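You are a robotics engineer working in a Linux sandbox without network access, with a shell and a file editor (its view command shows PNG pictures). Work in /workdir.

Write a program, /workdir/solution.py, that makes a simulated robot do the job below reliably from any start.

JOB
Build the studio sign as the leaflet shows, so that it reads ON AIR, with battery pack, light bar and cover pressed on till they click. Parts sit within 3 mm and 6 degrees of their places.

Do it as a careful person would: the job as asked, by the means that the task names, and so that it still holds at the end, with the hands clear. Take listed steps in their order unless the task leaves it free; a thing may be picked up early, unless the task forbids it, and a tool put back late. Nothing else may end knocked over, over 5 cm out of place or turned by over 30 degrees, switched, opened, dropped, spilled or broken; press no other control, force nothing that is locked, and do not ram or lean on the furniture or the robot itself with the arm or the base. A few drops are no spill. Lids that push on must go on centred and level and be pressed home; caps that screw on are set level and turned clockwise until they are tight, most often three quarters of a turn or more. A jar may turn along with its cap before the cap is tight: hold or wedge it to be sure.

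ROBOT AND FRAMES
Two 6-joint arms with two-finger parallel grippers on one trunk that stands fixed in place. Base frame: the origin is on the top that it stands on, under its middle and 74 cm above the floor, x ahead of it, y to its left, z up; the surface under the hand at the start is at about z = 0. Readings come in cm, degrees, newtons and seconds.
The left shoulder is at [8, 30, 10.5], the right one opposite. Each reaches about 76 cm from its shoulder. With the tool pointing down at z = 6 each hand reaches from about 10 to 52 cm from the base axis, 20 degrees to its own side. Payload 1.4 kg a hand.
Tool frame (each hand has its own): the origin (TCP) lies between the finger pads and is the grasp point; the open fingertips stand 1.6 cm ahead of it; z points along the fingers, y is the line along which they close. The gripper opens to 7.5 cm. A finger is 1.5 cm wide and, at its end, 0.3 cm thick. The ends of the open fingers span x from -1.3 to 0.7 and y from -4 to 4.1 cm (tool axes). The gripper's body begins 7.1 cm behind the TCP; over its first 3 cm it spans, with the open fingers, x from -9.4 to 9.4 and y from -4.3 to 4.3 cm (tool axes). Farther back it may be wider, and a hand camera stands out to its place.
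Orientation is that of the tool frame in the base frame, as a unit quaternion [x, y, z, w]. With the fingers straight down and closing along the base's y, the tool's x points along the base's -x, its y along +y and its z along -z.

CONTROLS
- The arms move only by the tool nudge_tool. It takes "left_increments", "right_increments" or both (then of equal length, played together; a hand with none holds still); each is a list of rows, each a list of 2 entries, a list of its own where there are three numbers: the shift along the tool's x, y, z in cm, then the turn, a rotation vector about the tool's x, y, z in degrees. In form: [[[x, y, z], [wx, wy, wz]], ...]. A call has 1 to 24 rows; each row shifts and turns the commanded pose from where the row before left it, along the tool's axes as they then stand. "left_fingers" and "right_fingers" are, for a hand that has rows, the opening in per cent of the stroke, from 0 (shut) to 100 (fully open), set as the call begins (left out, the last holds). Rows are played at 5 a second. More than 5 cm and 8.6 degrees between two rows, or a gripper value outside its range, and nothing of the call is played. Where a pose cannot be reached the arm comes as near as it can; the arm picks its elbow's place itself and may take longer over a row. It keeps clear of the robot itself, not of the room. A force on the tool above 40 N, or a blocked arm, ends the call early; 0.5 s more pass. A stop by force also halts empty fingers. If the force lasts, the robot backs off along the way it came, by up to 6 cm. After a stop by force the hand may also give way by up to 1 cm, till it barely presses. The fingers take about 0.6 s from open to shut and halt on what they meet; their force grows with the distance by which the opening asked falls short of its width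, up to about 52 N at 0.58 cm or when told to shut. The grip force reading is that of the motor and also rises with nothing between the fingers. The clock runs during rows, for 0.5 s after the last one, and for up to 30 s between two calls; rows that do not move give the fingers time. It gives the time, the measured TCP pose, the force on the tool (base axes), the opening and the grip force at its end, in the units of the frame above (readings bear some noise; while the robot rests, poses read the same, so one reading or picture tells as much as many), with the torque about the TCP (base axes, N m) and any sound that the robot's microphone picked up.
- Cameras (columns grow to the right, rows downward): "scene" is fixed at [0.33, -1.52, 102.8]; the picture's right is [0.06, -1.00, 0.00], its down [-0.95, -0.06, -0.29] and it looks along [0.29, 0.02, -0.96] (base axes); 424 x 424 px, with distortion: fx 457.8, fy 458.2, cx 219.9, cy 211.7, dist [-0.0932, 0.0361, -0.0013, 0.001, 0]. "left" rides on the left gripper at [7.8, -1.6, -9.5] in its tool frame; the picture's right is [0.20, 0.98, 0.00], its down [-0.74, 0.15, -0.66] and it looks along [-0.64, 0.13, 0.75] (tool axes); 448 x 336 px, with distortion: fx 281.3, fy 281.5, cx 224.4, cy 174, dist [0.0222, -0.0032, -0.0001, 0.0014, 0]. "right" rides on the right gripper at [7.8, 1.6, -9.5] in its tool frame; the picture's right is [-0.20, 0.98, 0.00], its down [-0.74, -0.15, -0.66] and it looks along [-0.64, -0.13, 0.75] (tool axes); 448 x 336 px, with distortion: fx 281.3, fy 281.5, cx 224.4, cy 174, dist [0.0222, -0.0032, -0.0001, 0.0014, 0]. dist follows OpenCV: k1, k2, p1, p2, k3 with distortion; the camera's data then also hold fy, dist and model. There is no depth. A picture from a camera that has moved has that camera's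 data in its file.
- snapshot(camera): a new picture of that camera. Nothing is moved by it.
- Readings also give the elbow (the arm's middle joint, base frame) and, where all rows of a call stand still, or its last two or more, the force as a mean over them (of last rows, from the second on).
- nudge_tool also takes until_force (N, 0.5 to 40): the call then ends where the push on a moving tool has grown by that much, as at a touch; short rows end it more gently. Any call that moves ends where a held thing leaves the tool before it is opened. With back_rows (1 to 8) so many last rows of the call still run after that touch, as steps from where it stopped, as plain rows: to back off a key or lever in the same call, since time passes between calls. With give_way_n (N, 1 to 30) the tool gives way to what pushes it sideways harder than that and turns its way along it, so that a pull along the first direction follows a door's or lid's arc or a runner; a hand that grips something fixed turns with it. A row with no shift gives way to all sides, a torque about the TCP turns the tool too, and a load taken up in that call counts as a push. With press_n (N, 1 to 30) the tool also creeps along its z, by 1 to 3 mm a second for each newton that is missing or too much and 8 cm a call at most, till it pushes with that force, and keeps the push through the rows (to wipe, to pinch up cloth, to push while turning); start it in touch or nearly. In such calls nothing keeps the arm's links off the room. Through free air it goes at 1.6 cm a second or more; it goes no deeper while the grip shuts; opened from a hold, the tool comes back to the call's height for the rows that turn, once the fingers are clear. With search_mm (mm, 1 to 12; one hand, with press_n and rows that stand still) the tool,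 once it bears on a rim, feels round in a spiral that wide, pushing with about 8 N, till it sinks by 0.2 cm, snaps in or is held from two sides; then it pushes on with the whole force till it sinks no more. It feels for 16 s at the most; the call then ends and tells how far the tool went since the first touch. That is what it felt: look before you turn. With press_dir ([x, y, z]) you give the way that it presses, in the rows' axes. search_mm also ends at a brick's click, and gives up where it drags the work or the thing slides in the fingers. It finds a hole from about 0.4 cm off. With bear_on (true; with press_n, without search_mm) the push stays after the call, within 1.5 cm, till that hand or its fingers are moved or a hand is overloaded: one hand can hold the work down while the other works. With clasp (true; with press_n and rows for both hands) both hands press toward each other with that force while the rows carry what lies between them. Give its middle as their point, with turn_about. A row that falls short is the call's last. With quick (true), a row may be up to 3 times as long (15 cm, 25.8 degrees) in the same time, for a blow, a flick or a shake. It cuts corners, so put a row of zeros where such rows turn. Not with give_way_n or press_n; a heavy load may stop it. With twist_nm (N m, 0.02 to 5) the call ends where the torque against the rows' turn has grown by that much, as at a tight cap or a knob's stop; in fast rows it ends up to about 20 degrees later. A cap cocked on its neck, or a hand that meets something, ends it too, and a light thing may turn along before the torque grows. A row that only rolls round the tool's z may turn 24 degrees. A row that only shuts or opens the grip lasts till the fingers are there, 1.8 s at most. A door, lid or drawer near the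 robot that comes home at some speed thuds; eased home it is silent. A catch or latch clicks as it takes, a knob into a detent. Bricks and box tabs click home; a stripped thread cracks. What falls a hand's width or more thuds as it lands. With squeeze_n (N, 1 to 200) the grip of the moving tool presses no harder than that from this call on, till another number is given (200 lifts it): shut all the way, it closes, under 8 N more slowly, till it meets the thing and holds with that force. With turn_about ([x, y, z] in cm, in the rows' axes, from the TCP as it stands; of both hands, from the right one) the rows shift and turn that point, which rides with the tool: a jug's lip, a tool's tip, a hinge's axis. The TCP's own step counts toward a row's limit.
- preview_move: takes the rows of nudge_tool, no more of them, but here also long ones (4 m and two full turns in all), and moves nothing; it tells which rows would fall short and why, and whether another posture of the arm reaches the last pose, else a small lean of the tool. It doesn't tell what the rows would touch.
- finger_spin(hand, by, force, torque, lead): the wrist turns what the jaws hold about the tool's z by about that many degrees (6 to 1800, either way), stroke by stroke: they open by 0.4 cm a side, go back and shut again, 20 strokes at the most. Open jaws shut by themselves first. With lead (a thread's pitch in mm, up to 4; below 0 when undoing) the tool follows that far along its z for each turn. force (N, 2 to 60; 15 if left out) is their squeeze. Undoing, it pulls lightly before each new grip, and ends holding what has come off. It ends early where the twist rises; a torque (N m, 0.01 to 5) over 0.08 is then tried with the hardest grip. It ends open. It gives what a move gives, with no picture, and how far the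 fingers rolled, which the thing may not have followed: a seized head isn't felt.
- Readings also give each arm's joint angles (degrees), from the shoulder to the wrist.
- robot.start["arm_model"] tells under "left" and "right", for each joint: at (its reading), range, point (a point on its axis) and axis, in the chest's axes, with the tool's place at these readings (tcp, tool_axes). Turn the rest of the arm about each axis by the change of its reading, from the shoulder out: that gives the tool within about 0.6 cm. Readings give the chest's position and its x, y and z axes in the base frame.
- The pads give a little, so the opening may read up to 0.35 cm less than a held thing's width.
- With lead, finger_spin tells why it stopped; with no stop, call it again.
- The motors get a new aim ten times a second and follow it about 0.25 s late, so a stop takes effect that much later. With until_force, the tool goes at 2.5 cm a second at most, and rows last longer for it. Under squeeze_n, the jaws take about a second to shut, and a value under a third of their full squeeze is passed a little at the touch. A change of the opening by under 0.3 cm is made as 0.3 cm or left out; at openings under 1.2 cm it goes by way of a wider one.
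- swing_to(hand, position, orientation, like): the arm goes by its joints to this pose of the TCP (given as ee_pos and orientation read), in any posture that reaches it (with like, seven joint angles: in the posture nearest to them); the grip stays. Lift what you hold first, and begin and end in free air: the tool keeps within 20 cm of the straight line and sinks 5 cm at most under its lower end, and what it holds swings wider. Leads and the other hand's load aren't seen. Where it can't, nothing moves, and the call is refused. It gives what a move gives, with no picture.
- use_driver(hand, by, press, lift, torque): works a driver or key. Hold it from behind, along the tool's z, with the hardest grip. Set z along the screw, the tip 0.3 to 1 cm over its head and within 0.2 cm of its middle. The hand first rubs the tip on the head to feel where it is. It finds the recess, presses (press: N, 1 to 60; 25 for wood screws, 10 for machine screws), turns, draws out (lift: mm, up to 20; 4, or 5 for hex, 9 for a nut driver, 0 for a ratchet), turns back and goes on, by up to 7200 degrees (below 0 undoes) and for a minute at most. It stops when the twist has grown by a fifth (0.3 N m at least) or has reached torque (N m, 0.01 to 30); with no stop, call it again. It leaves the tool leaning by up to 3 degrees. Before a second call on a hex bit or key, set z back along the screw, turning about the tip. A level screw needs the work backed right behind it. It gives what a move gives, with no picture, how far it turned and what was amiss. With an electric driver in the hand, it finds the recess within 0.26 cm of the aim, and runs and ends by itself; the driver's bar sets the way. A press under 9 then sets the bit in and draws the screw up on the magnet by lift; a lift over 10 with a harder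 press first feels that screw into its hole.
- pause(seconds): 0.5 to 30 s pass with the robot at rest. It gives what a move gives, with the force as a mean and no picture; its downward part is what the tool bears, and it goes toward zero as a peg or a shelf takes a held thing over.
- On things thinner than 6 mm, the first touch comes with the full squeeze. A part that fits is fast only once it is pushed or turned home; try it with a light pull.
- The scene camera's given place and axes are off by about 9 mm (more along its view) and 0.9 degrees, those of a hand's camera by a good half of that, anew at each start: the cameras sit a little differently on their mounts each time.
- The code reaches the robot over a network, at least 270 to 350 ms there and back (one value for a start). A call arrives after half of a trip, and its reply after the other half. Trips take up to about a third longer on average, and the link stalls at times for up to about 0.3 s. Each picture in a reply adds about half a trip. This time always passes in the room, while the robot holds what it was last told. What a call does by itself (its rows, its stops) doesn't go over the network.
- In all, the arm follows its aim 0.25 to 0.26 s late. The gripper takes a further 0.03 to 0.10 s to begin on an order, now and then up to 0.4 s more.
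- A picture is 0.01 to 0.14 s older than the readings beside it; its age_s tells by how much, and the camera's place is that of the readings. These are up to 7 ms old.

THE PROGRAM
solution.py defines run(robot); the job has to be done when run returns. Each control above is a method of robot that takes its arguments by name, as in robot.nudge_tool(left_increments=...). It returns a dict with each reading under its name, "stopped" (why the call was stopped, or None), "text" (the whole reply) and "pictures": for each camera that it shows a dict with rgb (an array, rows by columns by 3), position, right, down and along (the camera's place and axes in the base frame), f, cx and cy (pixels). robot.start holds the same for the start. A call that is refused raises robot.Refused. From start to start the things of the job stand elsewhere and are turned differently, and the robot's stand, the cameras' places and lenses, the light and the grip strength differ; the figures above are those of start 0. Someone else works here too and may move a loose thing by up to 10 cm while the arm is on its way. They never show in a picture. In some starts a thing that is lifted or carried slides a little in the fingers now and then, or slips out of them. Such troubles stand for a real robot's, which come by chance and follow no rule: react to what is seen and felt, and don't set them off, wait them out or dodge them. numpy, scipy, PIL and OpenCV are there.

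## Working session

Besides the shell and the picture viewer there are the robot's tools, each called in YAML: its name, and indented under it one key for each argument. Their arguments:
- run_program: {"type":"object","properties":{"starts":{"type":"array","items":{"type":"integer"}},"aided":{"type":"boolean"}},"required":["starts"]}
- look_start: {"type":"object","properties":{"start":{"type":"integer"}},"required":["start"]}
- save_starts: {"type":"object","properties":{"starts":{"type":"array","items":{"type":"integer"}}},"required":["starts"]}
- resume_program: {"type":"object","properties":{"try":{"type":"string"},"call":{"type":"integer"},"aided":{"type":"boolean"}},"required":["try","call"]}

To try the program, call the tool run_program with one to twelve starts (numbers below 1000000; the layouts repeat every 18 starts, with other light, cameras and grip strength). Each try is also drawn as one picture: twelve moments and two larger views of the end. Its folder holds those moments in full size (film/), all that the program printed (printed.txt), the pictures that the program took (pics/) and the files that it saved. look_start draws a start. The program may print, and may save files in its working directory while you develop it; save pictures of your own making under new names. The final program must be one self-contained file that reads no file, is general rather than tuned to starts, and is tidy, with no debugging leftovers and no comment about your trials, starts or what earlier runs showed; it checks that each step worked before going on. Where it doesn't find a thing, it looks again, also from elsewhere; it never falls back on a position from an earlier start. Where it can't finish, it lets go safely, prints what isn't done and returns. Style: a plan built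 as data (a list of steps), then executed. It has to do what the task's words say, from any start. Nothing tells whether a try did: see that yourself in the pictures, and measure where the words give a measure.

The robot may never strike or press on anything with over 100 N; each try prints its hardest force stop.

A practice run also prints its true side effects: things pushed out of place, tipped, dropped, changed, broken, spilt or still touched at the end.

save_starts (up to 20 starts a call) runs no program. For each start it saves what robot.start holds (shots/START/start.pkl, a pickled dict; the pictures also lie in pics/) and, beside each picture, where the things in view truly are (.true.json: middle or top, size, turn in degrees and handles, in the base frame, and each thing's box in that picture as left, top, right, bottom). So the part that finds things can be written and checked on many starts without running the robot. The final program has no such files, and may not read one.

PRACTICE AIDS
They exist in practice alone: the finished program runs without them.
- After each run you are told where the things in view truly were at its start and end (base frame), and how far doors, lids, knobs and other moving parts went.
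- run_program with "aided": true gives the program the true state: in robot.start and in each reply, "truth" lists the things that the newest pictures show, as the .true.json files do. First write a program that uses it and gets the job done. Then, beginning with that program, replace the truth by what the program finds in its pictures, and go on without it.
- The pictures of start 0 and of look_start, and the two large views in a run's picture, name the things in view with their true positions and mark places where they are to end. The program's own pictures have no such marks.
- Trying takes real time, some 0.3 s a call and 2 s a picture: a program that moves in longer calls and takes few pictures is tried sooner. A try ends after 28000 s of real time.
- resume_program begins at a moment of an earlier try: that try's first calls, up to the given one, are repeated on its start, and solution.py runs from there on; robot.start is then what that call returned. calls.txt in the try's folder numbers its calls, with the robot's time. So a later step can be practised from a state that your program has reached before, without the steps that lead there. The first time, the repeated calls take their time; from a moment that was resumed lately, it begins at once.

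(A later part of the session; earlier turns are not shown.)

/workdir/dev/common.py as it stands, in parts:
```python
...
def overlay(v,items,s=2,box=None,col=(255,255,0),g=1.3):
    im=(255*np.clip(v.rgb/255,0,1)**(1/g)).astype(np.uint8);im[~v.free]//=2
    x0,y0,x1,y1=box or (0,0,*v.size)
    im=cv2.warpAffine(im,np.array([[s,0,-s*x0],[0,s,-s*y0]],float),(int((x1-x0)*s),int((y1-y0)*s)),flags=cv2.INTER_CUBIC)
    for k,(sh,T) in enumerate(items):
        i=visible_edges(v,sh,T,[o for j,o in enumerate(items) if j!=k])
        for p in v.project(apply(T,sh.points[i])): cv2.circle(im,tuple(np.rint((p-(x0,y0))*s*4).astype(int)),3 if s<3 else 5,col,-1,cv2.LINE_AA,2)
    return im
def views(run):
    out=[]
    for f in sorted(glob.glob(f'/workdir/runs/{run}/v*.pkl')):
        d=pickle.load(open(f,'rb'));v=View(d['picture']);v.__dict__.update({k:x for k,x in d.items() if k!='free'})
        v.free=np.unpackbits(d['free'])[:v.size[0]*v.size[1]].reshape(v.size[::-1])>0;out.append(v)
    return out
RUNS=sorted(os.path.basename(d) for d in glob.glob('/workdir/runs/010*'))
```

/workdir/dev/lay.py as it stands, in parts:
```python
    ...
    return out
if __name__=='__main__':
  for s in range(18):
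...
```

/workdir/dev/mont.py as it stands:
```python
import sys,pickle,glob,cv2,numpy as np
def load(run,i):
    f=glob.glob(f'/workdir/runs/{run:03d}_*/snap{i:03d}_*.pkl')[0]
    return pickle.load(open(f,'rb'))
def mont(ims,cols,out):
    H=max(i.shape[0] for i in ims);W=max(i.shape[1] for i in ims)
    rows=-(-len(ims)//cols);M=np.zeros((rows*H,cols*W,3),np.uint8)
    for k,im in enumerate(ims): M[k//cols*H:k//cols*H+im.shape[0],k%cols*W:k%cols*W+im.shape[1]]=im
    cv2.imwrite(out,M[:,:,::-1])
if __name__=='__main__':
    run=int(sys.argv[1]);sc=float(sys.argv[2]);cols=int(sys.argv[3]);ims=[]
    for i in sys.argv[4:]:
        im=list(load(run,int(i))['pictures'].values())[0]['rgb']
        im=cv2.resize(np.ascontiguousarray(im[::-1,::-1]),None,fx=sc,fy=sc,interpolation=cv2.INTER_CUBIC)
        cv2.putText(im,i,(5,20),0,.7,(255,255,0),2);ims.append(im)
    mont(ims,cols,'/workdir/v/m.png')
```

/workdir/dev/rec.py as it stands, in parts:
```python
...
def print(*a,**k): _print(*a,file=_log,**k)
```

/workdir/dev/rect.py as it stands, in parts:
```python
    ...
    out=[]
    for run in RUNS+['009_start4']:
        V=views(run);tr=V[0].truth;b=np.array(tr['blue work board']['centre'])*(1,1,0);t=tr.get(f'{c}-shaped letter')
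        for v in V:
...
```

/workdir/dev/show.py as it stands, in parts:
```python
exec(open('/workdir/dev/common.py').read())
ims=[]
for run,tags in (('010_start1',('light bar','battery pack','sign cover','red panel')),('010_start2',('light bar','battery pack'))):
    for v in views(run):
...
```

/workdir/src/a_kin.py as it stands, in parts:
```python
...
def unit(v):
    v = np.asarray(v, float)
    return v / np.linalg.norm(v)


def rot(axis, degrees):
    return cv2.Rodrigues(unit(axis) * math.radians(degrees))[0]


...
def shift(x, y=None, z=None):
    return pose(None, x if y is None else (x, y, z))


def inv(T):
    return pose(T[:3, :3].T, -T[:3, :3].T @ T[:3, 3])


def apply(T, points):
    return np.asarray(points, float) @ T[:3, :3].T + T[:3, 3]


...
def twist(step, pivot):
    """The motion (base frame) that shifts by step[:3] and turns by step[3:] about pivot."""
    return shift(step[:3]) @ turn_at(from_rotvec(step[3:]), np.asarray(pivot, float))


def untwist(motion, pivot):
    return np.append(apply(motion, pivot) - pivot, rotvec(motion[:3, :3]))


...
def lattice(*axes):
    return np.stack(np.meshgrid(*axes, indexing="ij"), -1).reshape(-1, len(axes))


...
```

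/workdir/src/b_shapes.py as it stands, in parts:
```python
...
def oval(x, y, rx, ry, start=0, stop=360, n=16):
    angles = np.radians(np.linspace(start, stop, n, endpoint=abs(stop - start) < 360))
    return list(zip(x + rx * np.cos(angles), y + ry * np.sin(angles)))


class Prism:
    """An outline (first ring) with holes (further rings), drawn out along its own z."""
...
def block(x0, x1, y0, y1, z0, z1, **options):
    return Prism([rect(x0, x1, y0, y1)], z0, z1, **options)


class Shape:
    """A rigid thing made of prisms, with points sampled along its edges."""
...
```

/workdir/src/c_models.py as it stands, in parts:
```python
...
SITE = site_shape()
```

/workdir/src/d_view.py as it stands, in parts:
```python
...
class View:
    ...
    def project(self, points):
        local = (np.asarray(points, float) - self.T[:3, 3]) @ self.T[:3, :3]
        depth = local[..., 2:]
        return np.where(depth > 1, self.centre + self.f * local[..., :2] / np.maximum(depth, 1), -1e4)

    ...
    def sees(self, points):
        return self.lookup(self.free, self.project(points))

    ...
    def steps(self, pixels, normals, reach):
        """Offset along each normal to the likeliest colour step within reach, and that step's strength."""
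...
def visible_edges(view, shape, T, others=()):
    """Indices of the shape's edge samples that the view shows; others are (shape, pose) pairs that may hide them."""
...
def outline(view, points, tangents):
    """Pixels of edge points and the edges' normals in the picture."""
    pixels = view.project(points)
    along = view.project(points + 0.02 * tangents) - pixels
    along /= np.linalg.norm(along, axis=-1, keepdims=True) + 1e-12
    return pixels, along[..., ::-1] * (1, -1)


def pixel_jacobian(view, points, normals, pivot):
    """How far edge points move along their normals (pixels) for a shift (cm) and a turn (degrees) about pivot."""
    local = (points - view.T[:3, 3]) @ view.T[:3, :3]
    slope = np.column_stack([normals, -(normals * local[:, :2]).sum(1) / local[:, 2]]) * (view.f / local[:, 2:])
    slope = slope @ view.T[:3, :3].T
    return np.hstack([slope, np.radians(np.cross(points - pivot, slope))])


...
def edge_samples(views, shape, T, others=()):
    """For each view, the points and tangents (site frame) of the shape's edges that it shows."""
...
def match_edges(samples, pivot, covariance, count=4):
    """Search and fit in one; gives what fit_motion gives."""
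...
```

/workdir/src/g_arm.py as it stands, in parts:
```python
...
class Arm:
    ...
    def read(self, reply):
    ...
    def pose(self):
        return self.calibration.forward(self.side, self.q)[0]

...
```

View /workdir/v/m.png

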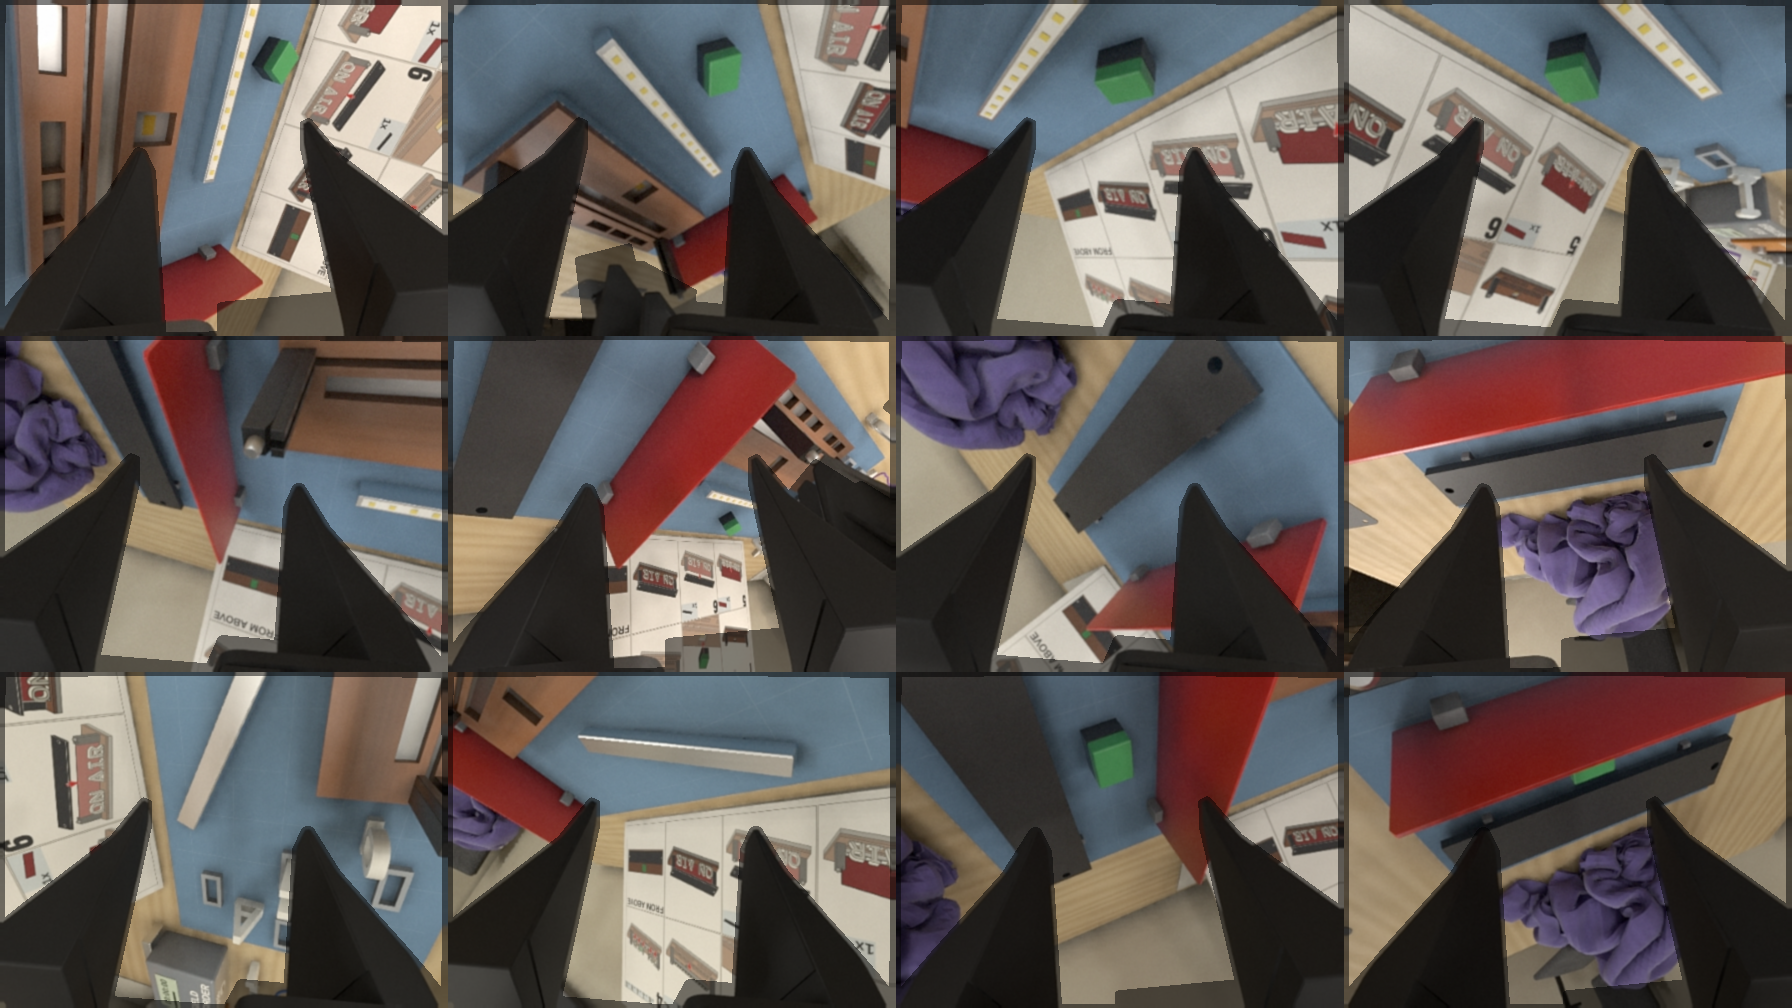

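```bash
cd /workdir; cat > dev/letfit.py <<'E'
exec(open('/workdir/dev/common.py').read())
UPRIGHT=pose(rot(X,90))
def superoval(rx,z0,z1,p,n=28):
    a=np.radians(np.arange(n)*360/n);c,s=np.cos(a),np.sin(a)
    return list(zip(rx*np.sign(c)*np.abs(c)**p,(z0+z1)/2+(z1-z0)/2*np.sign(s)*np.abs(s)**p))
def stad(w,z0,z1):
    r=(z1-z0)/2;return oval(w-r,z0+r,r,r,-90,90,5)+oval(-w+r,z0+r,r,r,90,270,5)
P0={'o':dict(th=.52,fz=1.2,ox=1.63,o0=1.1,o1=5.8,op=.75,ix=.9,i0=1.85,i1=5.07,ip=.75),
 'n':dict(th=.52,fz=1.2,xo=1.6,xi=.9,top=5.8,a=.7,b=4.3,c=-.75,d=2.7),
 'a':dict(th=.52,fz=1.2,xo=1.6,xt=.38,top=5.8,a=.85,b=.6,c=2.1,d=.4,e=2.85,f=4.35),
 'i':dict(th=.52,fz=1.2,s=.36,w=1.06,a=1.15,b=1.87,c=5.08,top=5.8),
 'r':dict(th=.52,fz=1.2,xo=1.6,xi=.88,top=5.8,bx=1.55,b0=2.95,br=1.4,hx=.8,h0=3.7,h1=5.05,hr=.7,l0=.6,l1=1.62,l2=.8,l3=-.25)}
def rings(c,d):
    g=type('D',(),d);f=g.fz
    if c=='o': return [superoval(g.ox,g.o0,g.o1,g.op),superoval(g.ix,g.i0,g.i1,g.ip,20)]
    if c=='n': return [[(-g.xo,f),(-g.xi,f),(-g.xi,g.b),(g.a,f),(g.xo,f),(g.xo,g.top),(g.xi,g.top),(g.xi,g.d),(g.c,g.top),(-g.xo,g.top)]]
    if c=='a': return [[(-g.xo,f),(-g.a,f),(-g.b,g.c),(g.b,g.c),(g.a,f),(g.xo,f),(g.xt,g.top),(-g.xt,g.top)],[(-g.d,g.e),(g.d,g.e),(0,g.f)]]
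    if c=='i':
        lo,hi=stad(g.w,g.a,g.b),stad(g.w,g.c,g.top)
        return [lo[:5]+[(g.s,g.b),(g.s,g.c)]+hi+[(-g.s,g.c),(-g.s,g.b)]+lo[5:]]
    if c=='r':
        m=(g.top+g.b0)/2
        return [[(-g.xo,f),(-g.xi,f),(-g.xi,g.b0),(g.l3,g.b0),(g.l2,f),(g.l1,f),(g.l0,g.b0+.08)]+oval(g.bx-g.br,m,g.br,g.top-m,-54,90,9)+[(-g.xo,g.top)],
                [(-g.xi,g.h0)]+oval(g.hx-g.hr,(g.h0+g.h1)/2,g.hr,(g.h1-g.h0)/2,-90,90,7)+[(-g.xi,g.h1)]]
def build(c,d,counts=None): return Shape([Prism(rings(c,d),-d['th'],d['th'],UPRIGHT),block(-1.65,1.65,-.6,.6,0,d['fz'])],.2,counts=counts)
def cands(t,b):
    ce=np.array(t['centre'])-b
    if t['tilt']==0: return [pose(rot(Z,t['yaw']+k),ce)@shift(0,0,-2.9) for k in(0,180)]
    return [pose(rot(Z,t['yaw']+90+k)@rot(X,90+(t['tilt']-90))@rot(Z,m),ce)@shift(0,0,-2.9) for k in(0,180) for m in(0,180)]
if __name__=='__main__':
  ims=[];out={}
  ALL={run:views(run) for run in RUNS+['009_start4']}
  for c in 'onair':
    sh=build(c,P0[c]);inst=[]
    for run,V in ALL.items():
        tr=V[0].truth;b=np.array(tr['blue work board']['centre'])*(1,1,0);t=tr.get(f'{c}-shaped letter')
        for v in [v for v in V if v.tag==f'{c}-shaped letter']:
            res=[]
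            for T in cands(t,b):
                s=edge_samples([v],sh,T,[(SITE,np.eye(4))])
                if len(s[0][1])<30: continue
                m,H,g,fit=match_edges(s,apply(T,(0,0,2.9)),np.diag([.25,.25,.1,.7,.7,2])**2);res.append((fit.mean(),m@T))
            if not res: continue
            res.sort(key=lambda r:-r[0]);print(c,run,t['yaw'],t['tilt'],[round(r[0],2) for r in res],res[0][1][:3,0],apply(res[0][1],(0,0,2.9))+b-t['centre'])
            if res[0][0]>.5: inst.append([v,res[0][1]])
    D=dict(P0[c]);names=list(D);n=len(names)
    for reach in (3,3,2,2,2,2):
        sh=build(c,D);dP=np.array([(build(c,{**D,m:D[m]+1e-3},sh.counts).points-sh.points)/1e-3 for m in names])
        A=np.zeros((n+6*len(inst),)*2);bb=np.zeros(len(A))
        for k,(v,T) in enumerate(inst):
            idx=visible_edges(v,sh,T,[(SITE,np.eye(4))]);P=apply(T,sh.points[idx]);px,nr=outline(v,P,sh.tangents[idx]@T[:3,:3].T);miss,st=v.steps(px,nr,reach)
            w=np.minimum(1,st/2.5)/(1+(miss/(.3*reach))**2)**2;J6=pixel_jacobian(v,P,nr,T[:3,3])
            J=np.zeros((len(idx),len(A)));J[:,:n]=((dP[:,idx]@T[:3,:3].T)*J6[:,:3]).sum(2).T;J[:,n+6*k:n+6*k+6]=J6
            A+=J.T@(J*w[:,None]);bb+=J.T@(w*miss)
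        A[:n,:n]+=np.eye(n)/.1**2;bb[:n]-=np.array([D[m]-P0[c][m] for m in names])/.1**2;A[n:,n:]+=np.diag(np.tile([25,25,400,4,4,.2],len(inst)))
        x=np.linalg.solve(A,bb)
        for m,d in zip(names,x): D[m]+=d
        for k,i in enumerate(inst): i[1]=twist(x[n+6*k:n+6*k+6],i[1][:3,3])@i[1]
    print(c,' '.join(f'{m}={D[m]:.2f}' for m in names));sh=build(c,D);out[c]=D
    inst.sort(key=lambda i:-abs(apply(inv(i[1]),i[0].T[:3,3])[1])/np.linalg.norm(apply(inv(i[1]),i[0].T[:3,3]))**2)
    for v,T in inst[:5]:
        p=v.project(apply(T,(0,0,2.9)));ims.append(overlay(v,[(sh,T)],2.5,(p[0]-60,p[1]-60,p[0]+60,p[1]+60),(255,0,0),1))
  mont(ims,5,'/workdir/v/m.png')
E
time python3 dev/letfit.py
```

```text
o 010_start1 88.0 0 [np.float64(0.7), np.float64(0.7)] [-0.04 -1.   -0.  ] [ 0.37  0.1  -0.02]
o 010_start1 88.0 0 [np.float64(0.72), np.float64(0.72)] [-0.03 -1.   -0.  ] [ 0.1  -0.03  0.05]
o 010_start12 42.0 0 [np.float64(0.74), np.float64(0.74)] [0.75 0.66 0.  ] [-0.02  0.03  0.01]
o 010_start12 42.0 0 [np.float64(0.7), np.float64(0.69)] [-0.74 -0.67 -0.  ] [-0.03  0.01  0.01]
o 010_start14 -42.0 94 [np.float64(0.25), np.float64(0.25), np.float64(0.19), np.float64(0.19)] [0.65 0.76 0.  ] [ 0.08  0.04 -0.01]
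o 010_start14 -42.0 94 [np.float64(0.21), np.float64(0.21), np.float64(0.19), np.float64(0.19)] [-0.67 -0.74 -0.  ] [-0.05  0.17 -0.02]
o 010_start15 -15.0 0 [np.float64(0.65), np.float64(0.65)] [-0.96  0.28  0.01] [ 0.25 -0.05  0.21]
o 010_start15 -15.0 0 [np.float64(0.74), np.float64(0.74)] [-0.96  0.28  0.02] [ 0.09 -0.08  0.25]
o 010_start2 90.0 0 [np.float64(0.72), np.float64(0.72)] [-0.    1.    0.02] [ 0.56  0.02 -0.1 ]
o 010_start2 90.0 0 [np.float64(0.72), np.float64(0.72)] [0. 1. 0.] [-0.01 -0.1   0.11]
o 010_start3 151.0 0 [np.float64(0.71), np.float64(0.71)] [ 0.87 -0.49 -0.  ] [-0.06  0.12  0.08]
o 010_start3 151.0 0 [np.float64(0.76), np.float64(0.76)] [ 0.87 -0.49 -0.  ] [ 0.27  0.12 -0.01]
o 010_start8 64.0 0 [np.float64(0.5), np.float64(0.5)] [ 0.42  0.91 -0.  ] [ 0.02  0.03 -0.01]
o 010_start8 64.0 0 [np.float64(0.57), np.float64(0.57)] [-0.43 -0.9  -0.  ] [ 0.12 -0.04  0.06]
o 010_start9 101.0 0 [np.float64(0.73), np.float64(0.73)] [-0.19  0.98 -0.  ] [-0.05  0.01  0.03]
o 010_start9 101.0 0 [np.float64(0.67), np.float64(0.67)] [-0.19  0.98  0.01] [-0.16 -0.04  0.09]
o 009_start4 136.0 91 [np.float64(0.23), np.float64(0.22), np.float64(0.2), np.float64(0.2)] [-0.68 -0.73 -0.  ] [0.05 0.1  0.01]
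o 009_start4 136.0 91 [np.float64(0.23), np.float64(0.23), np.float64(0.22), np.float64(0.21)] [-0.7  -0.71 -0.  ] [0.11 0.13 0.03]
o th=0.56 fz=1.07 ox=1.62 o0=1.03 o1=5.77 op=0.74 ix=0.87 i0=1.74 i1=5.04 ip=0.66
n 010_start1 114.0 91 [np.float64(0.19), np.float64(0.18), np.float64(0.16), np.float64(0.16)] [-0.91 -0.42 -0.  ] [-0.04  0.03  0.  ]
n 010_start1 114.0 91 [np.float64(0.25), np.float64(0.24), np.float64(0.24), np.float64(0.23)] [ 0.9   0.43 -0.  ] [-0.36 -0.15 -0.1 ]
n 010_start12 -76.0 91 [np.float64(0.21), np.float64(0.2), np.float64(0.19), np.float64(0.18)] [0.97 0.24 0.  ] [0.38 0.17 0.03]
n 010_start12 -76.0 91 [np.float64(0.27), np.float64(0.26), np.float64(0.24), np.float64(0.24)] [ 0.97  0.25 -0.  ] [0.35 0.25 0.04]
n 010_start14 -113.0 91 [np.float64(0.18), np.float64(0.17), np.float64(0.17), np.float64(0.16)] [ 0.91 -0.41 -0.  ] [-0.11 -0.16 -0.01]
n 010_start14 -113.0 91 [np.float64(0.23), np.float64(0.22), np.float64(0.21), np.float64(0.21)] [-0.92  0.4  -0.  ] [-0.54 -0.12 -0.08]
n 010_start15 106.0 91 [np.float64(0.28), np.float64(0.27), np.float64(0.23), np.float64(0.23)] [-0.96 -0.27  0.  ] [-0.14  0.74 -0.02]
n 010_start15 106.0 91 [np.float64(0.31), np.float64(0.29), np.float64(0.26), np.float64(0.26)] [ 0.96  0.29 -0.  ] [ 0.06 -0.48  0.01]
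n 010_start2 -90.0 0 [np.float64(0.64), np.float64(0.51)] [-0.01 -1.    0.  ] [-0.03 -0.06  0.14]
n 010_start2 -90.0 0 [np.float64(0.69), np.float64(0.47)] [-0.01 -1.    0.  ] [-0.14 -0.22  0.23]
n 010_start3 85.0 0 [np.float64(0.62), np.float64(0.62)] [0.12 0.99 0.01] [-0.13  0.01 -0.04]
n 010_start3 85.0 0 [np.float64(0.7), np.float64(0.49)] [0.09 1.   0.  ] [-0.11  0.05  0.11]
n 010_start8 158.0 0 [np.float64(0.47), np.float64(0.41)] [-0.92  0.39  0.  ] [0.05 0.03 0.07]
n 010_start8 158.0 0 [np.float64(0.57), np.float64(0.38)] [-0.92  0.4   0.  ] [ 0.02 -0.02  0.08]
n 010_start9 -90.0 0 [np.float64(0.8), np.float64(0.54)] [ 0.01 -1.   -0.  ] [ 0.15 -0.02  0.07]
n 010_start9 -90.0 0 [np.float64(0.69), np.float64(0.68)] [ 0.02  1.   -0.  ] [-0.05  0.1  -0.  ]
n 009_start4 -39.0 0 [np.float64(0.55), np.float64(0.45)] [ 0.78 -0.63  0.  ] [-0.05  0.11  0.11]
n 009_start4 -39.0 0 [np.float64(0.69), np.float64(0.51)] [ 0.77 -0.63  0.01] [-0.03  0.01  0.09]
n th=0.56 fz=1.12 xo=1.63 xi=0.87 top=5.77 a=0.79 b=4.34 c=-0.78 d=2.60
a 010_start1 132.0 0 [np.float64(0.74), np.float64(0.74)] [-0.67  0.74 -0.  ] [0.01 0.07 0.08]
a 010_start1 132.0 0 [np.float64(0.7), np.float64(0.7)] [-0.67  0.74  0.01] [0.07 0.02 0.04]
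a 010_start12 162.0 0 [np.float64(0.77), np.float64(0.77)] [ 0.95 -0.31 -0.  ] [0.01 0.08 0.07]
a 010_start12 162.0 0 [np.float64(0.64), np.float64(0.64)] [ 0.95 -0.32 -0.  ] [-0.3  -0.05  0.  ]
a 010_start14 -167.0 0 [np.float64(0.69), np.float64(0.69)] [0.97 0.23 0.01] [0.04 0.24 0.01]
a 010_start14 -167.0 0 [np.float64(0.76), np.float64(0.76)] [ 0.97  0.24 -0.  ] [ 0.05 -0.06  0.07]
a 010_start15 180.0 91 [np.float64(0.19), np.float64(0.19), np.float64(0.16), np.float64(0.16)] [ 0. -1. -0.] [-0.52  0.04 -0.04]
a 010_start15 180.0 91 [np.float64(0.22), np.float64(0.22), np.float64(0.19), np.float64(0.18)] [ 0.01  1.   -0.  ] [ 0.32 -0.73  0.12]
a 010_start2 177.0 0 [np.float64(0.63), np.float64(0.63)] [-1.    0.04  0.  ] [-0.04 -0.11  0.14]
a 010_start2 177.0 0 [np.float64(0.64), np.float64(0.64)] [-1.    0.05  0.01] [ 0.12 -0.05  0.14]
a 010_start3 131.0 0 [np.float64(0.48), np.float64(0.48)] [ 0.66 -0.75 -0.01] [-0.03  0.15  0.1 ]
a 010_start3 131.0 0 [np.float64(0.71), np.float64(0.71)] [ 0.66 -0.75 -0.  ] [-0.07 -0.03  0.14]
a 010_start8 135.0 0 [np.float64(0.57), np.float64(0.57)] [ 0.72 -0.69  0.  ] [0.07 0.06 0.06]
a 010_start8 135.0 0 [np.float64(0.54), np.float64(0.54)] [-0.7   0.72  0.  ] [-0.38 -0.02 -0.01]
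a 010_start9 -3.0 106 [np.float64(0.24), np.float64(0.24), np.float64(0.23), np.float64(0.23)] [-0.12 -0.99  0.  ] [-0.33  0.16 -0.02]
a 010_start9 -3.0 106 [np.float64(0.4), np.float64(0.4), np.float64(0.24), np.float64(0.24)] [ 0.13  0.99 -0.  ] [-0.27  0.36  0.03]
a 009_start4 175.0 0 [np.float64(0.7), np.float64(0.69)] [ 1.   -0.09  0.  ] [0.09 0.04 0.03]
a 009_start4 175.0 0 [np.float64(0.77), np.float64(0.77)] [ 0.99 -0.1   0.  ] [ 0.02 -0.03  0.04]
a th=0.56 fz=1.19 xo=1.63 xt=0.39 top=5.76 a=0.85 b=0.61 c=2.04 d=0.39 e=2.82 f=4.39
i 010_start1 130.0 0 [np.float64(0.6), np.float64(0.6)] [-0.65  0.76  0.  ] [0.08 0.08 0.07]
i 010_start1 130.0 0 [np.float64(0.61), np.float64(0.61)] [ 0.65 -0.76 -0.  ] [0.15 0.02 0.06]
i 010_start12 -40.0 0 [np.float64(0.53), np.float64(0.53)] [ 0.76 -0.65  0.  ] [ 0.01 -0.08  0.04]
i 010_start12 -40.0 0 [np.float64(0.67), np.float64(0.67)] [-0.77  0.64 -0.  ] [-0.02 -0.03  0.07]
i 010_start14 23.0 91 [np.float64(0.2), np.float64(0.2), np.float64(0.16), np.float64(0.15)] [ 0.38 -0.92 -0.  ] [ 0.12 -0.54 -0.  ]
i 010_start14 23.0 91 [np.float64(0.15), np.float64(0.15), np.float64(0.14), np.float64(0.14)] [-0.4   0.92  0.  ] [-0.1  -0.05 -0.02]
i 010_start15 -3.0 0 [np.float64(0.68), np.float64(0.67)] [ 1.   -0.06 -0.02] [-0.04  0.08 -0.21]
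i 010_start15 -3.0 0 [np.float64(0.56), np.float64(0.55)] [-1.    0.05 -0.  ] [ 0.47 -0.01  0.08]
i 010_start2 -88.0 98 [np.float64(0.28), np.float64(0.28), np.float64(0.27), np.float64(0.27)] [ 1.    0.02 -0.  ] [-0.21  0.17 -0.  ]
i 010_start2 -88.0 98 [np.float64(0.29), np.float64(0.29), np.float64(0.21), np.float64(0.21)] [-1.   -0.05 -0.  ] [0.09 0.21 0.07]
i 010_start3 -154.0 91 [np.float64(0.15), np.float64(0.15), np.float64(0.12), np.float64(0.12)] [-0.46  0.89 -0.  ] [0.24 0.13 0.02]
i 010_start3 -154.0 91 [np.float64(0.15), np.float64(0.15), np.float64(0.14), np.float64(0.14)] [ 0.43 -0.9  -0.  ] [ 0.31 -0.38  0.06]
i 010_start8 78.0 0 [np.float64(0.55), np.float64(0.55)] [0.21 0.98 0.  ] [0.07 0.09 0.12]
i 010_start8 78.0 0 [np.float64(0.5), np.float64(0.49)] [-0.22 -0.98 -0.  ] [0.3  0.08 0.03]
i 010_start9 -62.0 0 [np.float64(0.62), np.float64(0.62)] [-0.47  0.88  0.01] [ 0.39 -0.01 -0.04]
i 010_start9 -62.0 0 [np.float64(0.67), np.float64(0.67)] [-0.48  0.88  0.  ] [0.38 0.04 0.09]
i 009_start4 -85.0 0 [np.float64(0.67), np.float64(0.67)] [ 0.08 -1.   -0.  ] [-0.02  0.02  0.07]
i 009_start4 -85.0 0 [np.float64(0.66), np.float64(0.66)] [-0.09  1.   -0.  ] [0.03 0.03 0.02]
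i th=0.56 fz=1.07 s=0.38 w=1.07 a=1.19 b=1.84 c=5.03 top=5.76
r 010_start1 146.0 91 [np.float64(0.22), np.float64(0.22), np.float64(0.18), np.float64(0.16)] [0.56 0.83 0.  ] [0.02 0.1  0.01]
r 010_start1 146.0 91 [np.float64(0.23), np.float64(0.21), np.float64(0.18), np.float64(0.17)] [ 0.55  0.83 -0.  ] [-0.05 -0.11 -0.01]
r 010_start12 130.0 0 [np.float64(0.64), np.float64(0.59)] [-0.66  0.75 -0.01] [-0.47  0.29  0.16]
r 010_start12 130.0 0 [np.float64(0.73), np.float64(0.36)] [-0.65  0.76  0.01] [0.15 0.1  0.07]
r 010_start14 -153.0 0 [np.float64(0.69), np.float64(0.37)] [-0.89 -0.46  0.01] [0.05 0.06 0.1 ]
r 010_start14 -153.0 0 [np.float64(0.68), np.float64(0.55)] [-0.89 -0.46  0.  ] [0.1  0.08 0.07]
r 010_start15 82.0 0 [np.float64(0.74), np.float64(0.42)] [0.14 0.99 0.  ] [ 0.17 -0.02  0.16]
r 010_start15 82.0 0 [np.float64(0.53), np.float64(0.51)] [ 0.14  0.99 -0.  ] [0.06 0.02 0.04]
r 010_start2 41.0 0 [np.float64(0.73), np.float64(0.41)] [ 0.76  0.66 -0.  ] [ 0.04 -0.03  0.12]
r 010_start2 41.0 0 [np.float64(0.64), np.float64(0.39)] [0.75 0.66 0.01] [ 0.01 -0.07  0.06]
r 010_start3 77.0 91 [np.float64(0.21), np.float64(0.2), np.float64(0.19), np.float64(0.18)] [ 0.98 -0.22 -0.  ] [ 0.62 -0.11  0.01]
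r 010_start8 -160.0 0 [np.float64(0.61), np.float64(0.33)] [-0.93 -0.37  0.01] [-0.65  0.07  0.15]
r 010_start8 -160.0 0 [np.float64(0.52), np.float64(0.3)] [-0.94 -0.34 -0.  ] [0.33 0.15 0.09]
r 010_start9 147.0 94 [np.float64(0.24), np.float64(0.22), np.float64(0.18), np.float64(0.15)] [-0.56 -0.83 -0.  ] [0.04 0.23 0.02]
r 010_start9 147.0 94 [np.float64(0.22), np.float64(0.21), np.float64(0.2), np.float64(0.19)] [-0.56 -0.83 -0.  ] [-0.11 -0.06  0.  ]
r 009_start4 46.0 0 [np.float64(0.74), np.float64(0.4)] [0.69 0.72 0.01] [0.48 0.01 0.05]
r 009_start4 46.0 0 [np.float64(0.77), np.float64(0.43)] [0.7  0.72 0.01] [0.49 0.02 0.12]
r th=0.56 fz=1.18 xo=1.63 xi=0.88 top=5.78 bx=1.52 b0=2.91 br=1.36 hx=0.77 h0=3.67 h1=5.05 hr=0.68 l0=0.60 l1=1.65 l2=0.79 l3=-0.22
real	0m12.697s
user	0m12.644s
sys	0m1.885s
```

View /workdir/v/m.png

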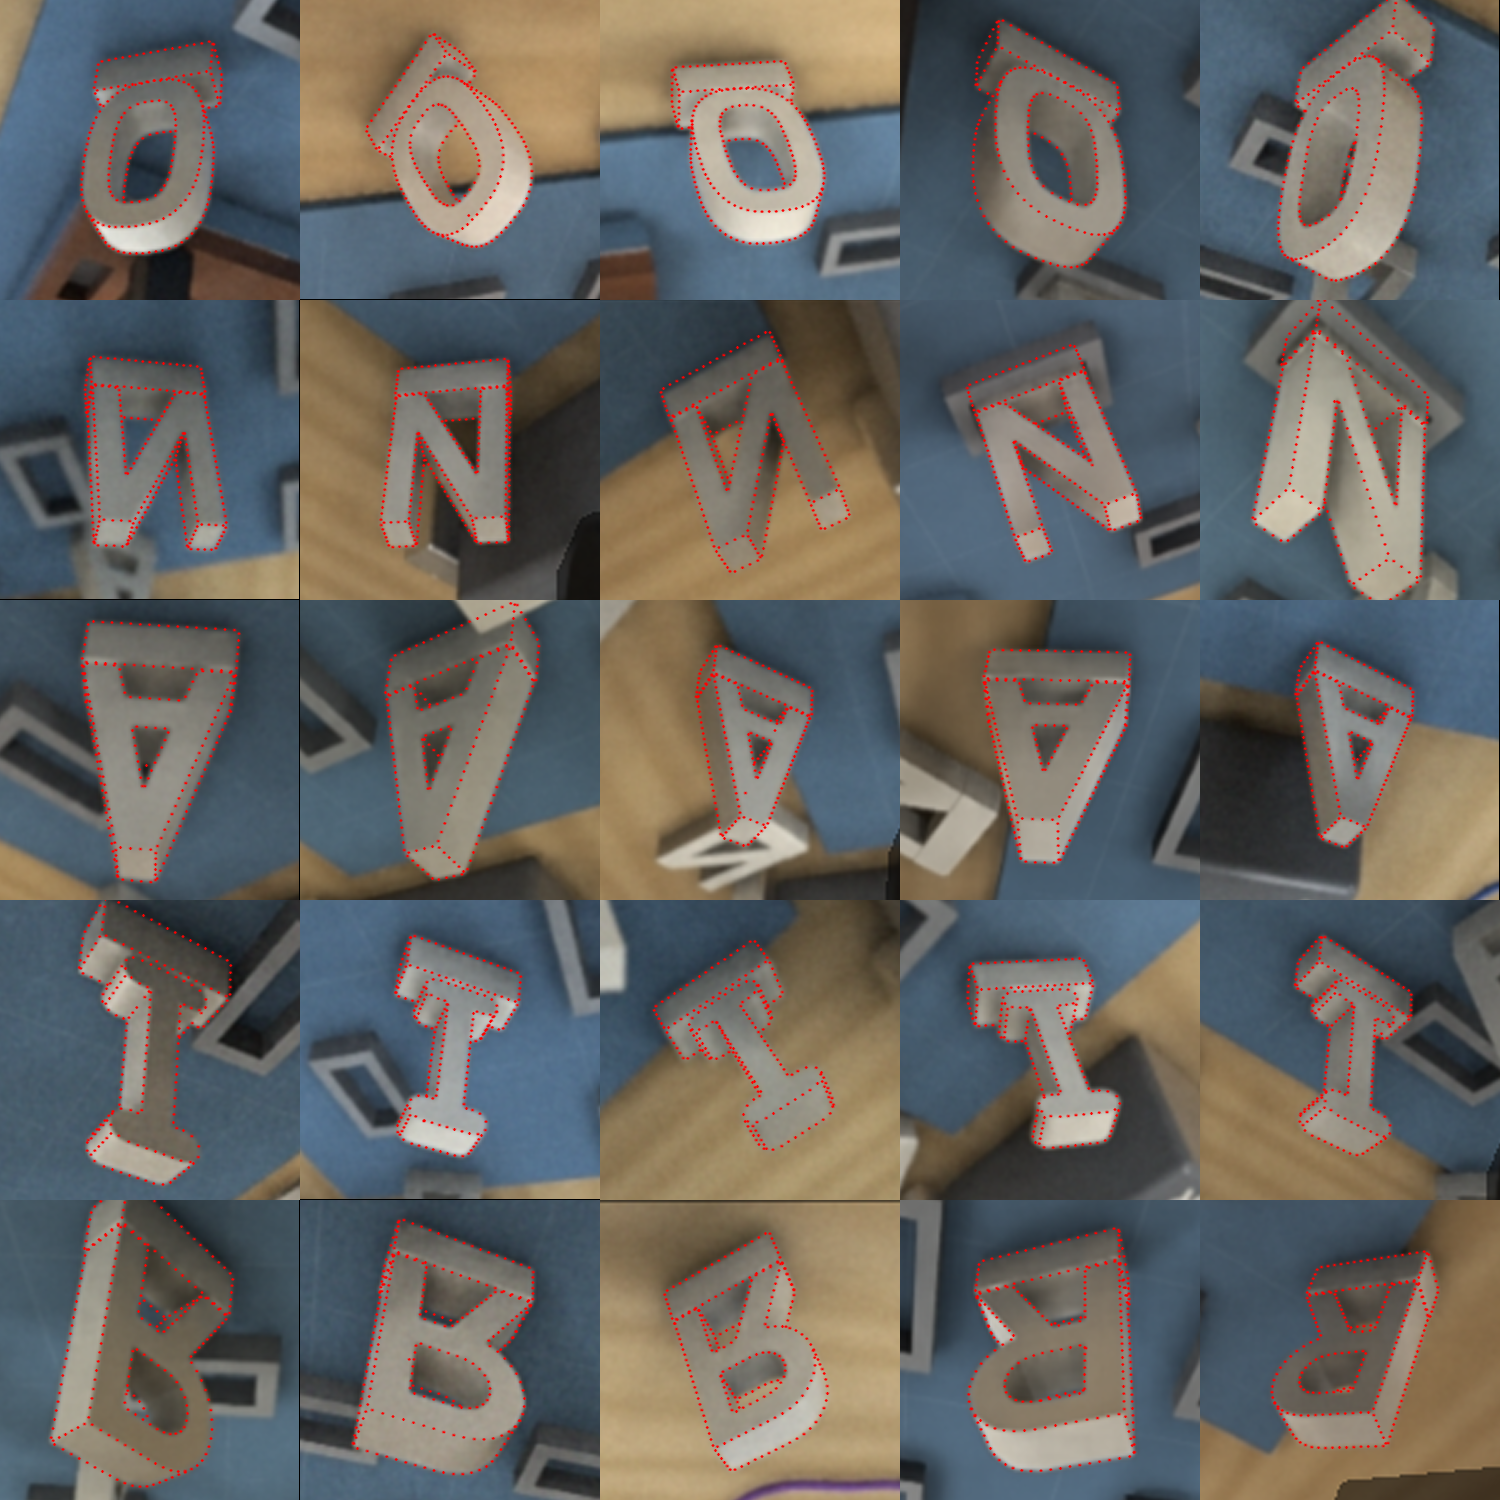

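```bash
cd /workdir; cat > dev/rect2.py <<'E'
exec(open('/workdir/dev/common.py').read())
def rectify(v,T,us,vs):
    P=apply(T,lattice(us,vs,[0])).reshape(len(us),len(vs),3).transpose(1,0,2)[::-1]
    im=np.clip(cv2.remap(v.rgb,v.project(P).astype(np.float32),None,cv2.INTER_CUBIC),0,255).astype(np.uint8)
    for k,u in enumerate(us):
        if abs(u-round(u))<.005: im[:6 if round(u) else 14,k]=(255,0,0)
    for k,u in enumerate(vs[::-1]):
        if abs(u-round(u))<.005: im[k,:6 if round(u) else 14]=(255,0,0)
    return im
ims=[]
def fit(v,t,b,T0):
    s=t['size'];sh=Shape([block(-s[0]/2,s[0]/2,-s[1]/2,s[1]/2,-s[2]/2,s[2]/2)],.4)
    T=pose(rot(Z,t['yaw'])@T0,np.array(t['centre'])-b)
    m,H,g,f=match_edges(edge_samples([v],sh,T,[(SITE,np.eye(4))]),T[:3,3],np.diag([.15,.15,.05,.3,.3,.7])**2);print(t['name'],f.mean().round(2),untwist(m,T[:3,3]));return m@T
for run in ('010_start1','010_start9','010_start14'):
    V=views(run);tr=V[0].truth;b=np.array(tr['blue work board']['centre'])*(1,1,0)
    for v in V:
        if v.tag=='light bar' and run=='010_start1':
            T=fit(v,tr[v.tag],b,np.eye(3));ims.append(rectify(v,T@shift(0,0,1.1),np.arange(-14,14,.02),np.arange(-1.5,1.5,.02)))
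        if v.tag=='sign cover' and run!='010_start1':
            T=fit(v,tr[v.tag],b,np.eye(3));ims.append(rectify(v,T@shift(0,0,.45),np.arange(-14,14,.02),np.arange(-3,3,.02)))
    row=[]
    for v in V:
        if v.tag=='battery pack':
            T=fit(v,tr[v.tag],b,np.eye(3));e=apply(inv(T),v.T[:3,3])
            for k,h in enumerate((1.6,1.3,1.6,1.3)):
                F=T@pose(rot(Z,90*k))@shift(0,-h,0)@pose(rot(X,90))
                if apply(inv(F),v.T[:3,3])[2]>3: row.append(rectify(v,F,np.arange(-2.5,2.5,.02),np.arange(-2,2,.02)))
    ims.append(np.hstack(row))
W=max(i.shape[1] for i in ims)
cv2.imwrite('/workdir/v/m.png',np.vstack([np.pad(i,((0,4),(0,W-i.shape[1]),(0,0))) for i in ims])[:,:,::-1])
E
python3 dev/rect2.py
```

```text
light bar 0.71 [-0.25 -0.04 -0.03 -0.1  -0.    0.42]
light bar 0.57 [ 0.03  0.07 -0.    0.07  0.    0.11]
battery pack 0.57 [ 0.03 -0.22  0.02  0.02  0.03 -0.07]
battery pack 0.63 [ 0.04 -0.09 -0.02  0.    0.01 -0.42]
sign cover 0.6 [ 0.03 -0.01 -0.05  0.18 -0.07  0.03]
sign cover 0.96 [-0.04  0.02  0.01 -0.21  0.01  0.2 ]
battery pack 0.25 [-0.16 -0.09 -0.01  0.04  0.02 -0.06]
battery pack 0.74 [-0.02 -0.05 -0.01 -0.    0.01  0.19]
sign cover 0.86 [-0.03  0.09 -0.    0.08 -0.07 -0.07]
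sign cover 0.3 [-0.01 -0.23  0.02  0.04 -0.15 -1.3 ]
battery pack 0.73 [-0.08 -0.6   0.03 -0.01  0.01  0.19]
battery pack 0.65 [-0.02  0.01 -0.02 -0.02 -0.05  0.13]
```

View /workdir/v/m.png

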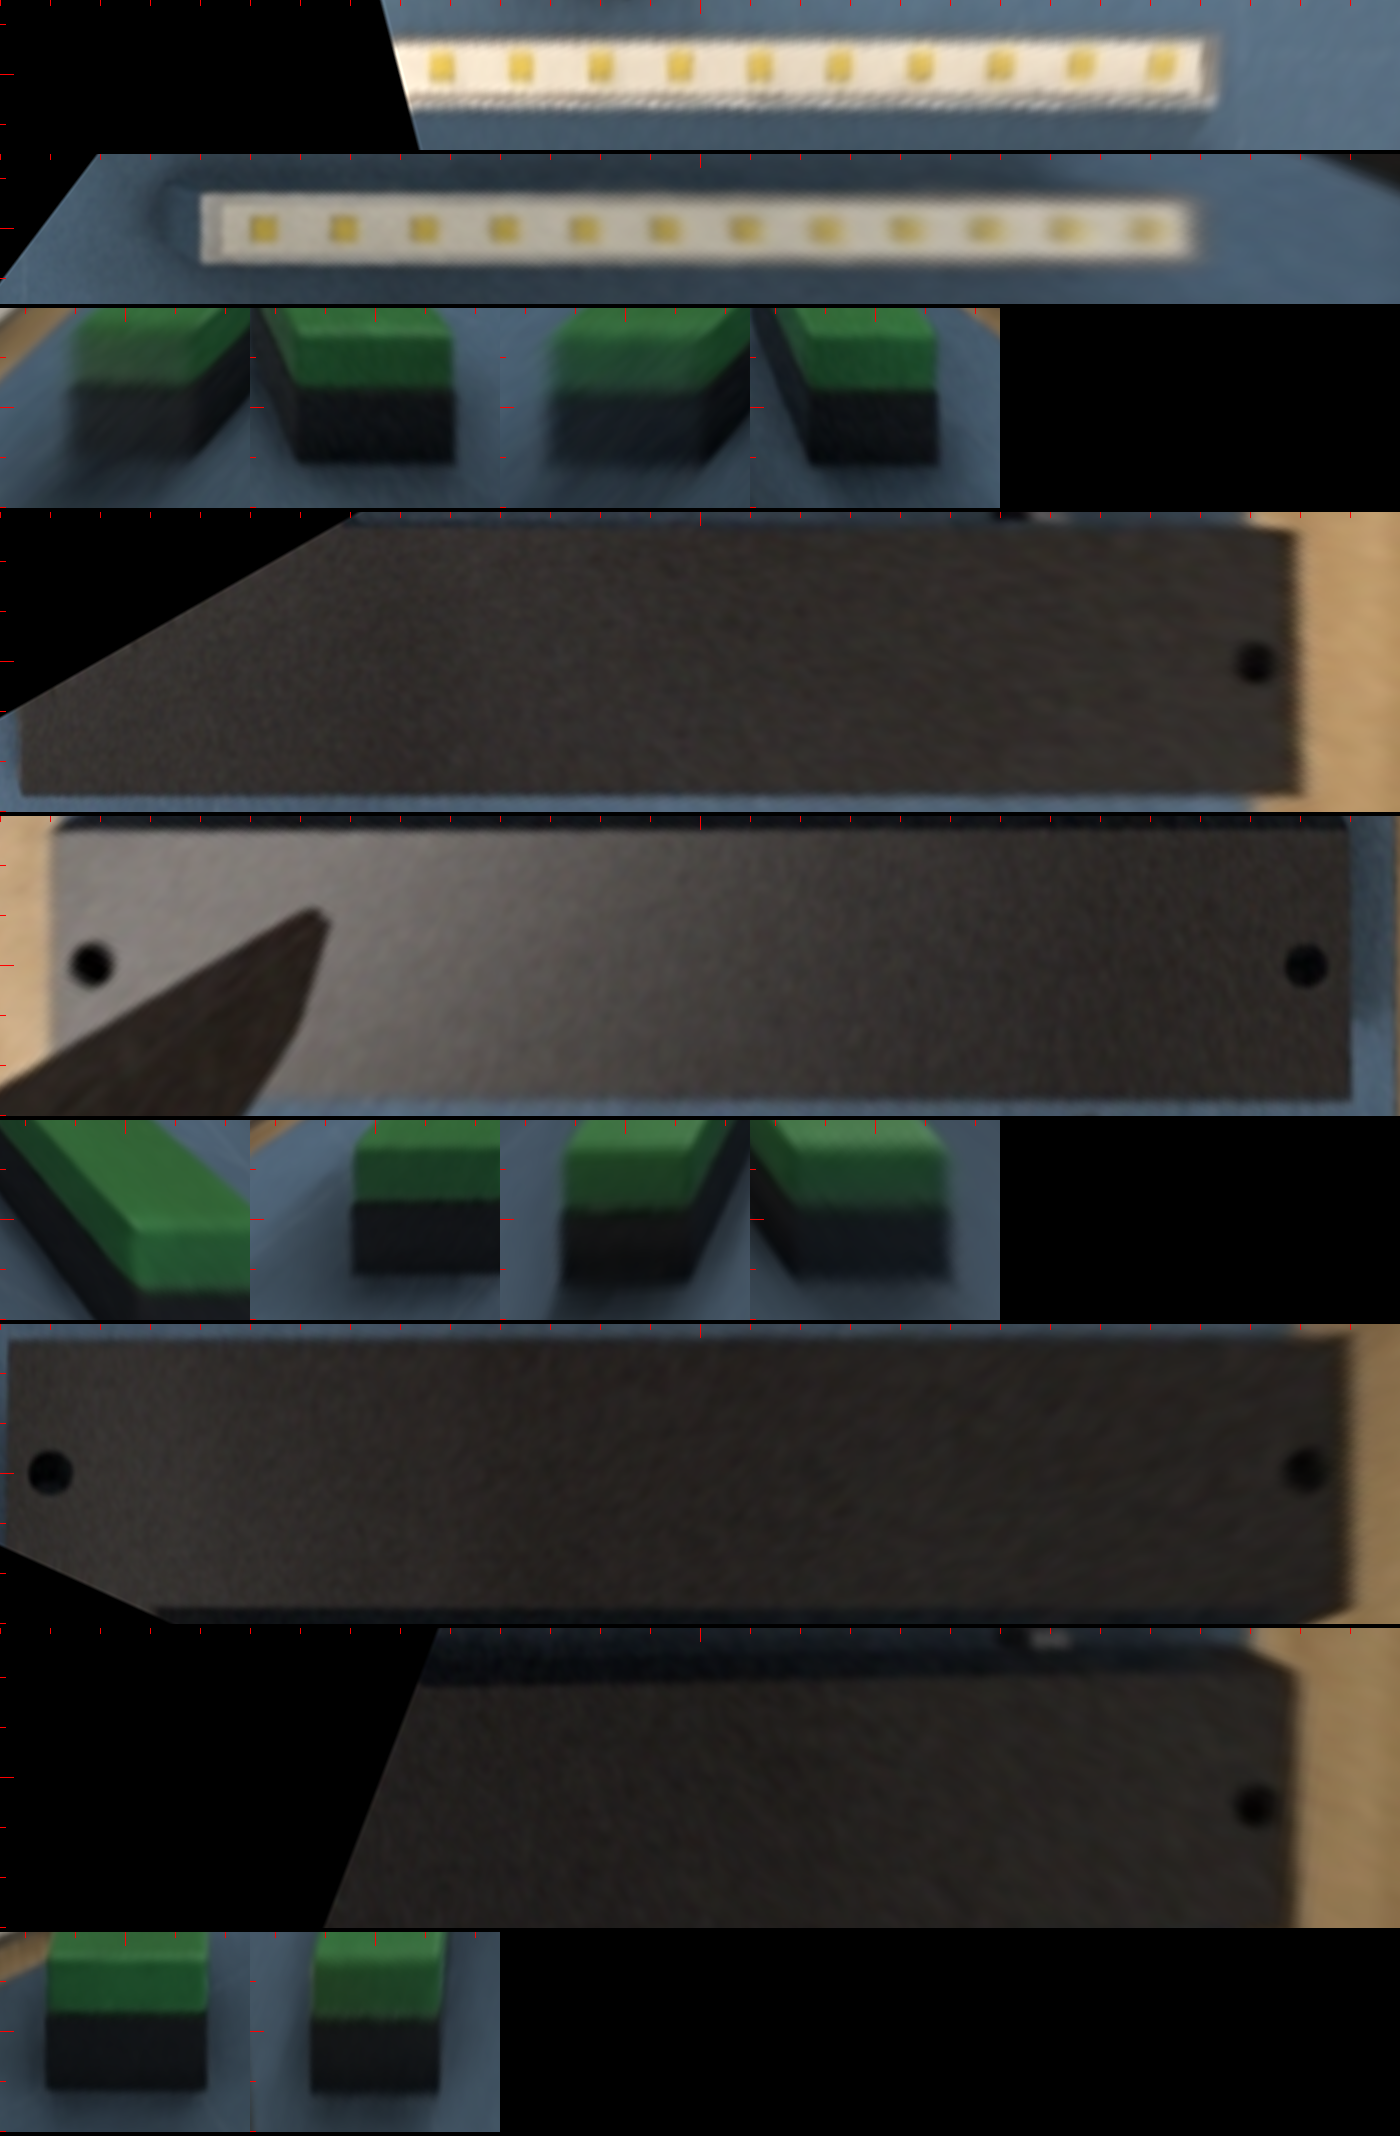

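```bash
cd /workdir; cat > dev/rect3.py <<'E'
exec(open('/workdir/dev/common.py').read())
best=[]
for run in RUNS+['009_start4']:
    V=views(run);tr=V[0].truth;b=np.array(tr['blue work board']['centre'])*(1,1,0)
    y=tr['studio sign leaflet']['centre'][1]-b[1]
    T=pose(rot(Y,27),(16,y,0))
    us,vs=np.arange(21,-21,-.03),np.arange(29.7,0,-.03)
    P=apply(T,lattice([0],us,vs)).reshape(len(us),len(vs),3).transpose(1,0,2)
    for v in V[1:]:
        c=P[330:480:10,400:700:10].reshape(-1,3);s=v.sees(c).mean()
        if s>.8: best.append((np.linalg.norm(c.mean(0)-v.T[:3,3])/abs(unit(c.mean(0)-v.T[:3,3])@T[:3,0])**.5,v,P))
best.sort(key=lambda b:b[0]);print([round(b[0]) for b in best])
mont([np.clip(cv2.remap(v.rgb,v.project(P[100:600,:1100]).astype(np.float32),None,cv2.INTER_CUBIC),0,255).astype(np.uint8) for _,v,P in best[:2]],1,'/workdir/v/m.png')
E
python3 dev/rect3.py; ls runs/003_start0/pics | head -40
```

```text
000_left.json
000_left.png
000_right.json
000_right.png
000_scene.json
000_scene.png
008_right.json
008_right.png
010_right.json
010_right.png
015_right.json
015_right.png
018_right.json
018_right.png
020_right.json
020_right.png
023_right.json
023_right.png
025_right.json
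025_right.png
028_right.json
028_right.png
030_right.json
030_right.png
032_right.json
032_right.png
035_right.json
035_right.png
041_right.json
041_right.png
043_right.json
043_right.png
046_right.json
046_right.png
051_left.json
051_left.png
054_left.json
054_left.png
056_left.json
056_left.pngTraceback (most recent call last):
  File "/workdir/dev/rect3.py", line 5, in <module>
    y=tr['studio sign leaflet']['centre'][1]-b[1]
      ~~^^^^^^^^^^^^^^^^^^^^^^^
KeyError: 'studio sign leaflet'
```

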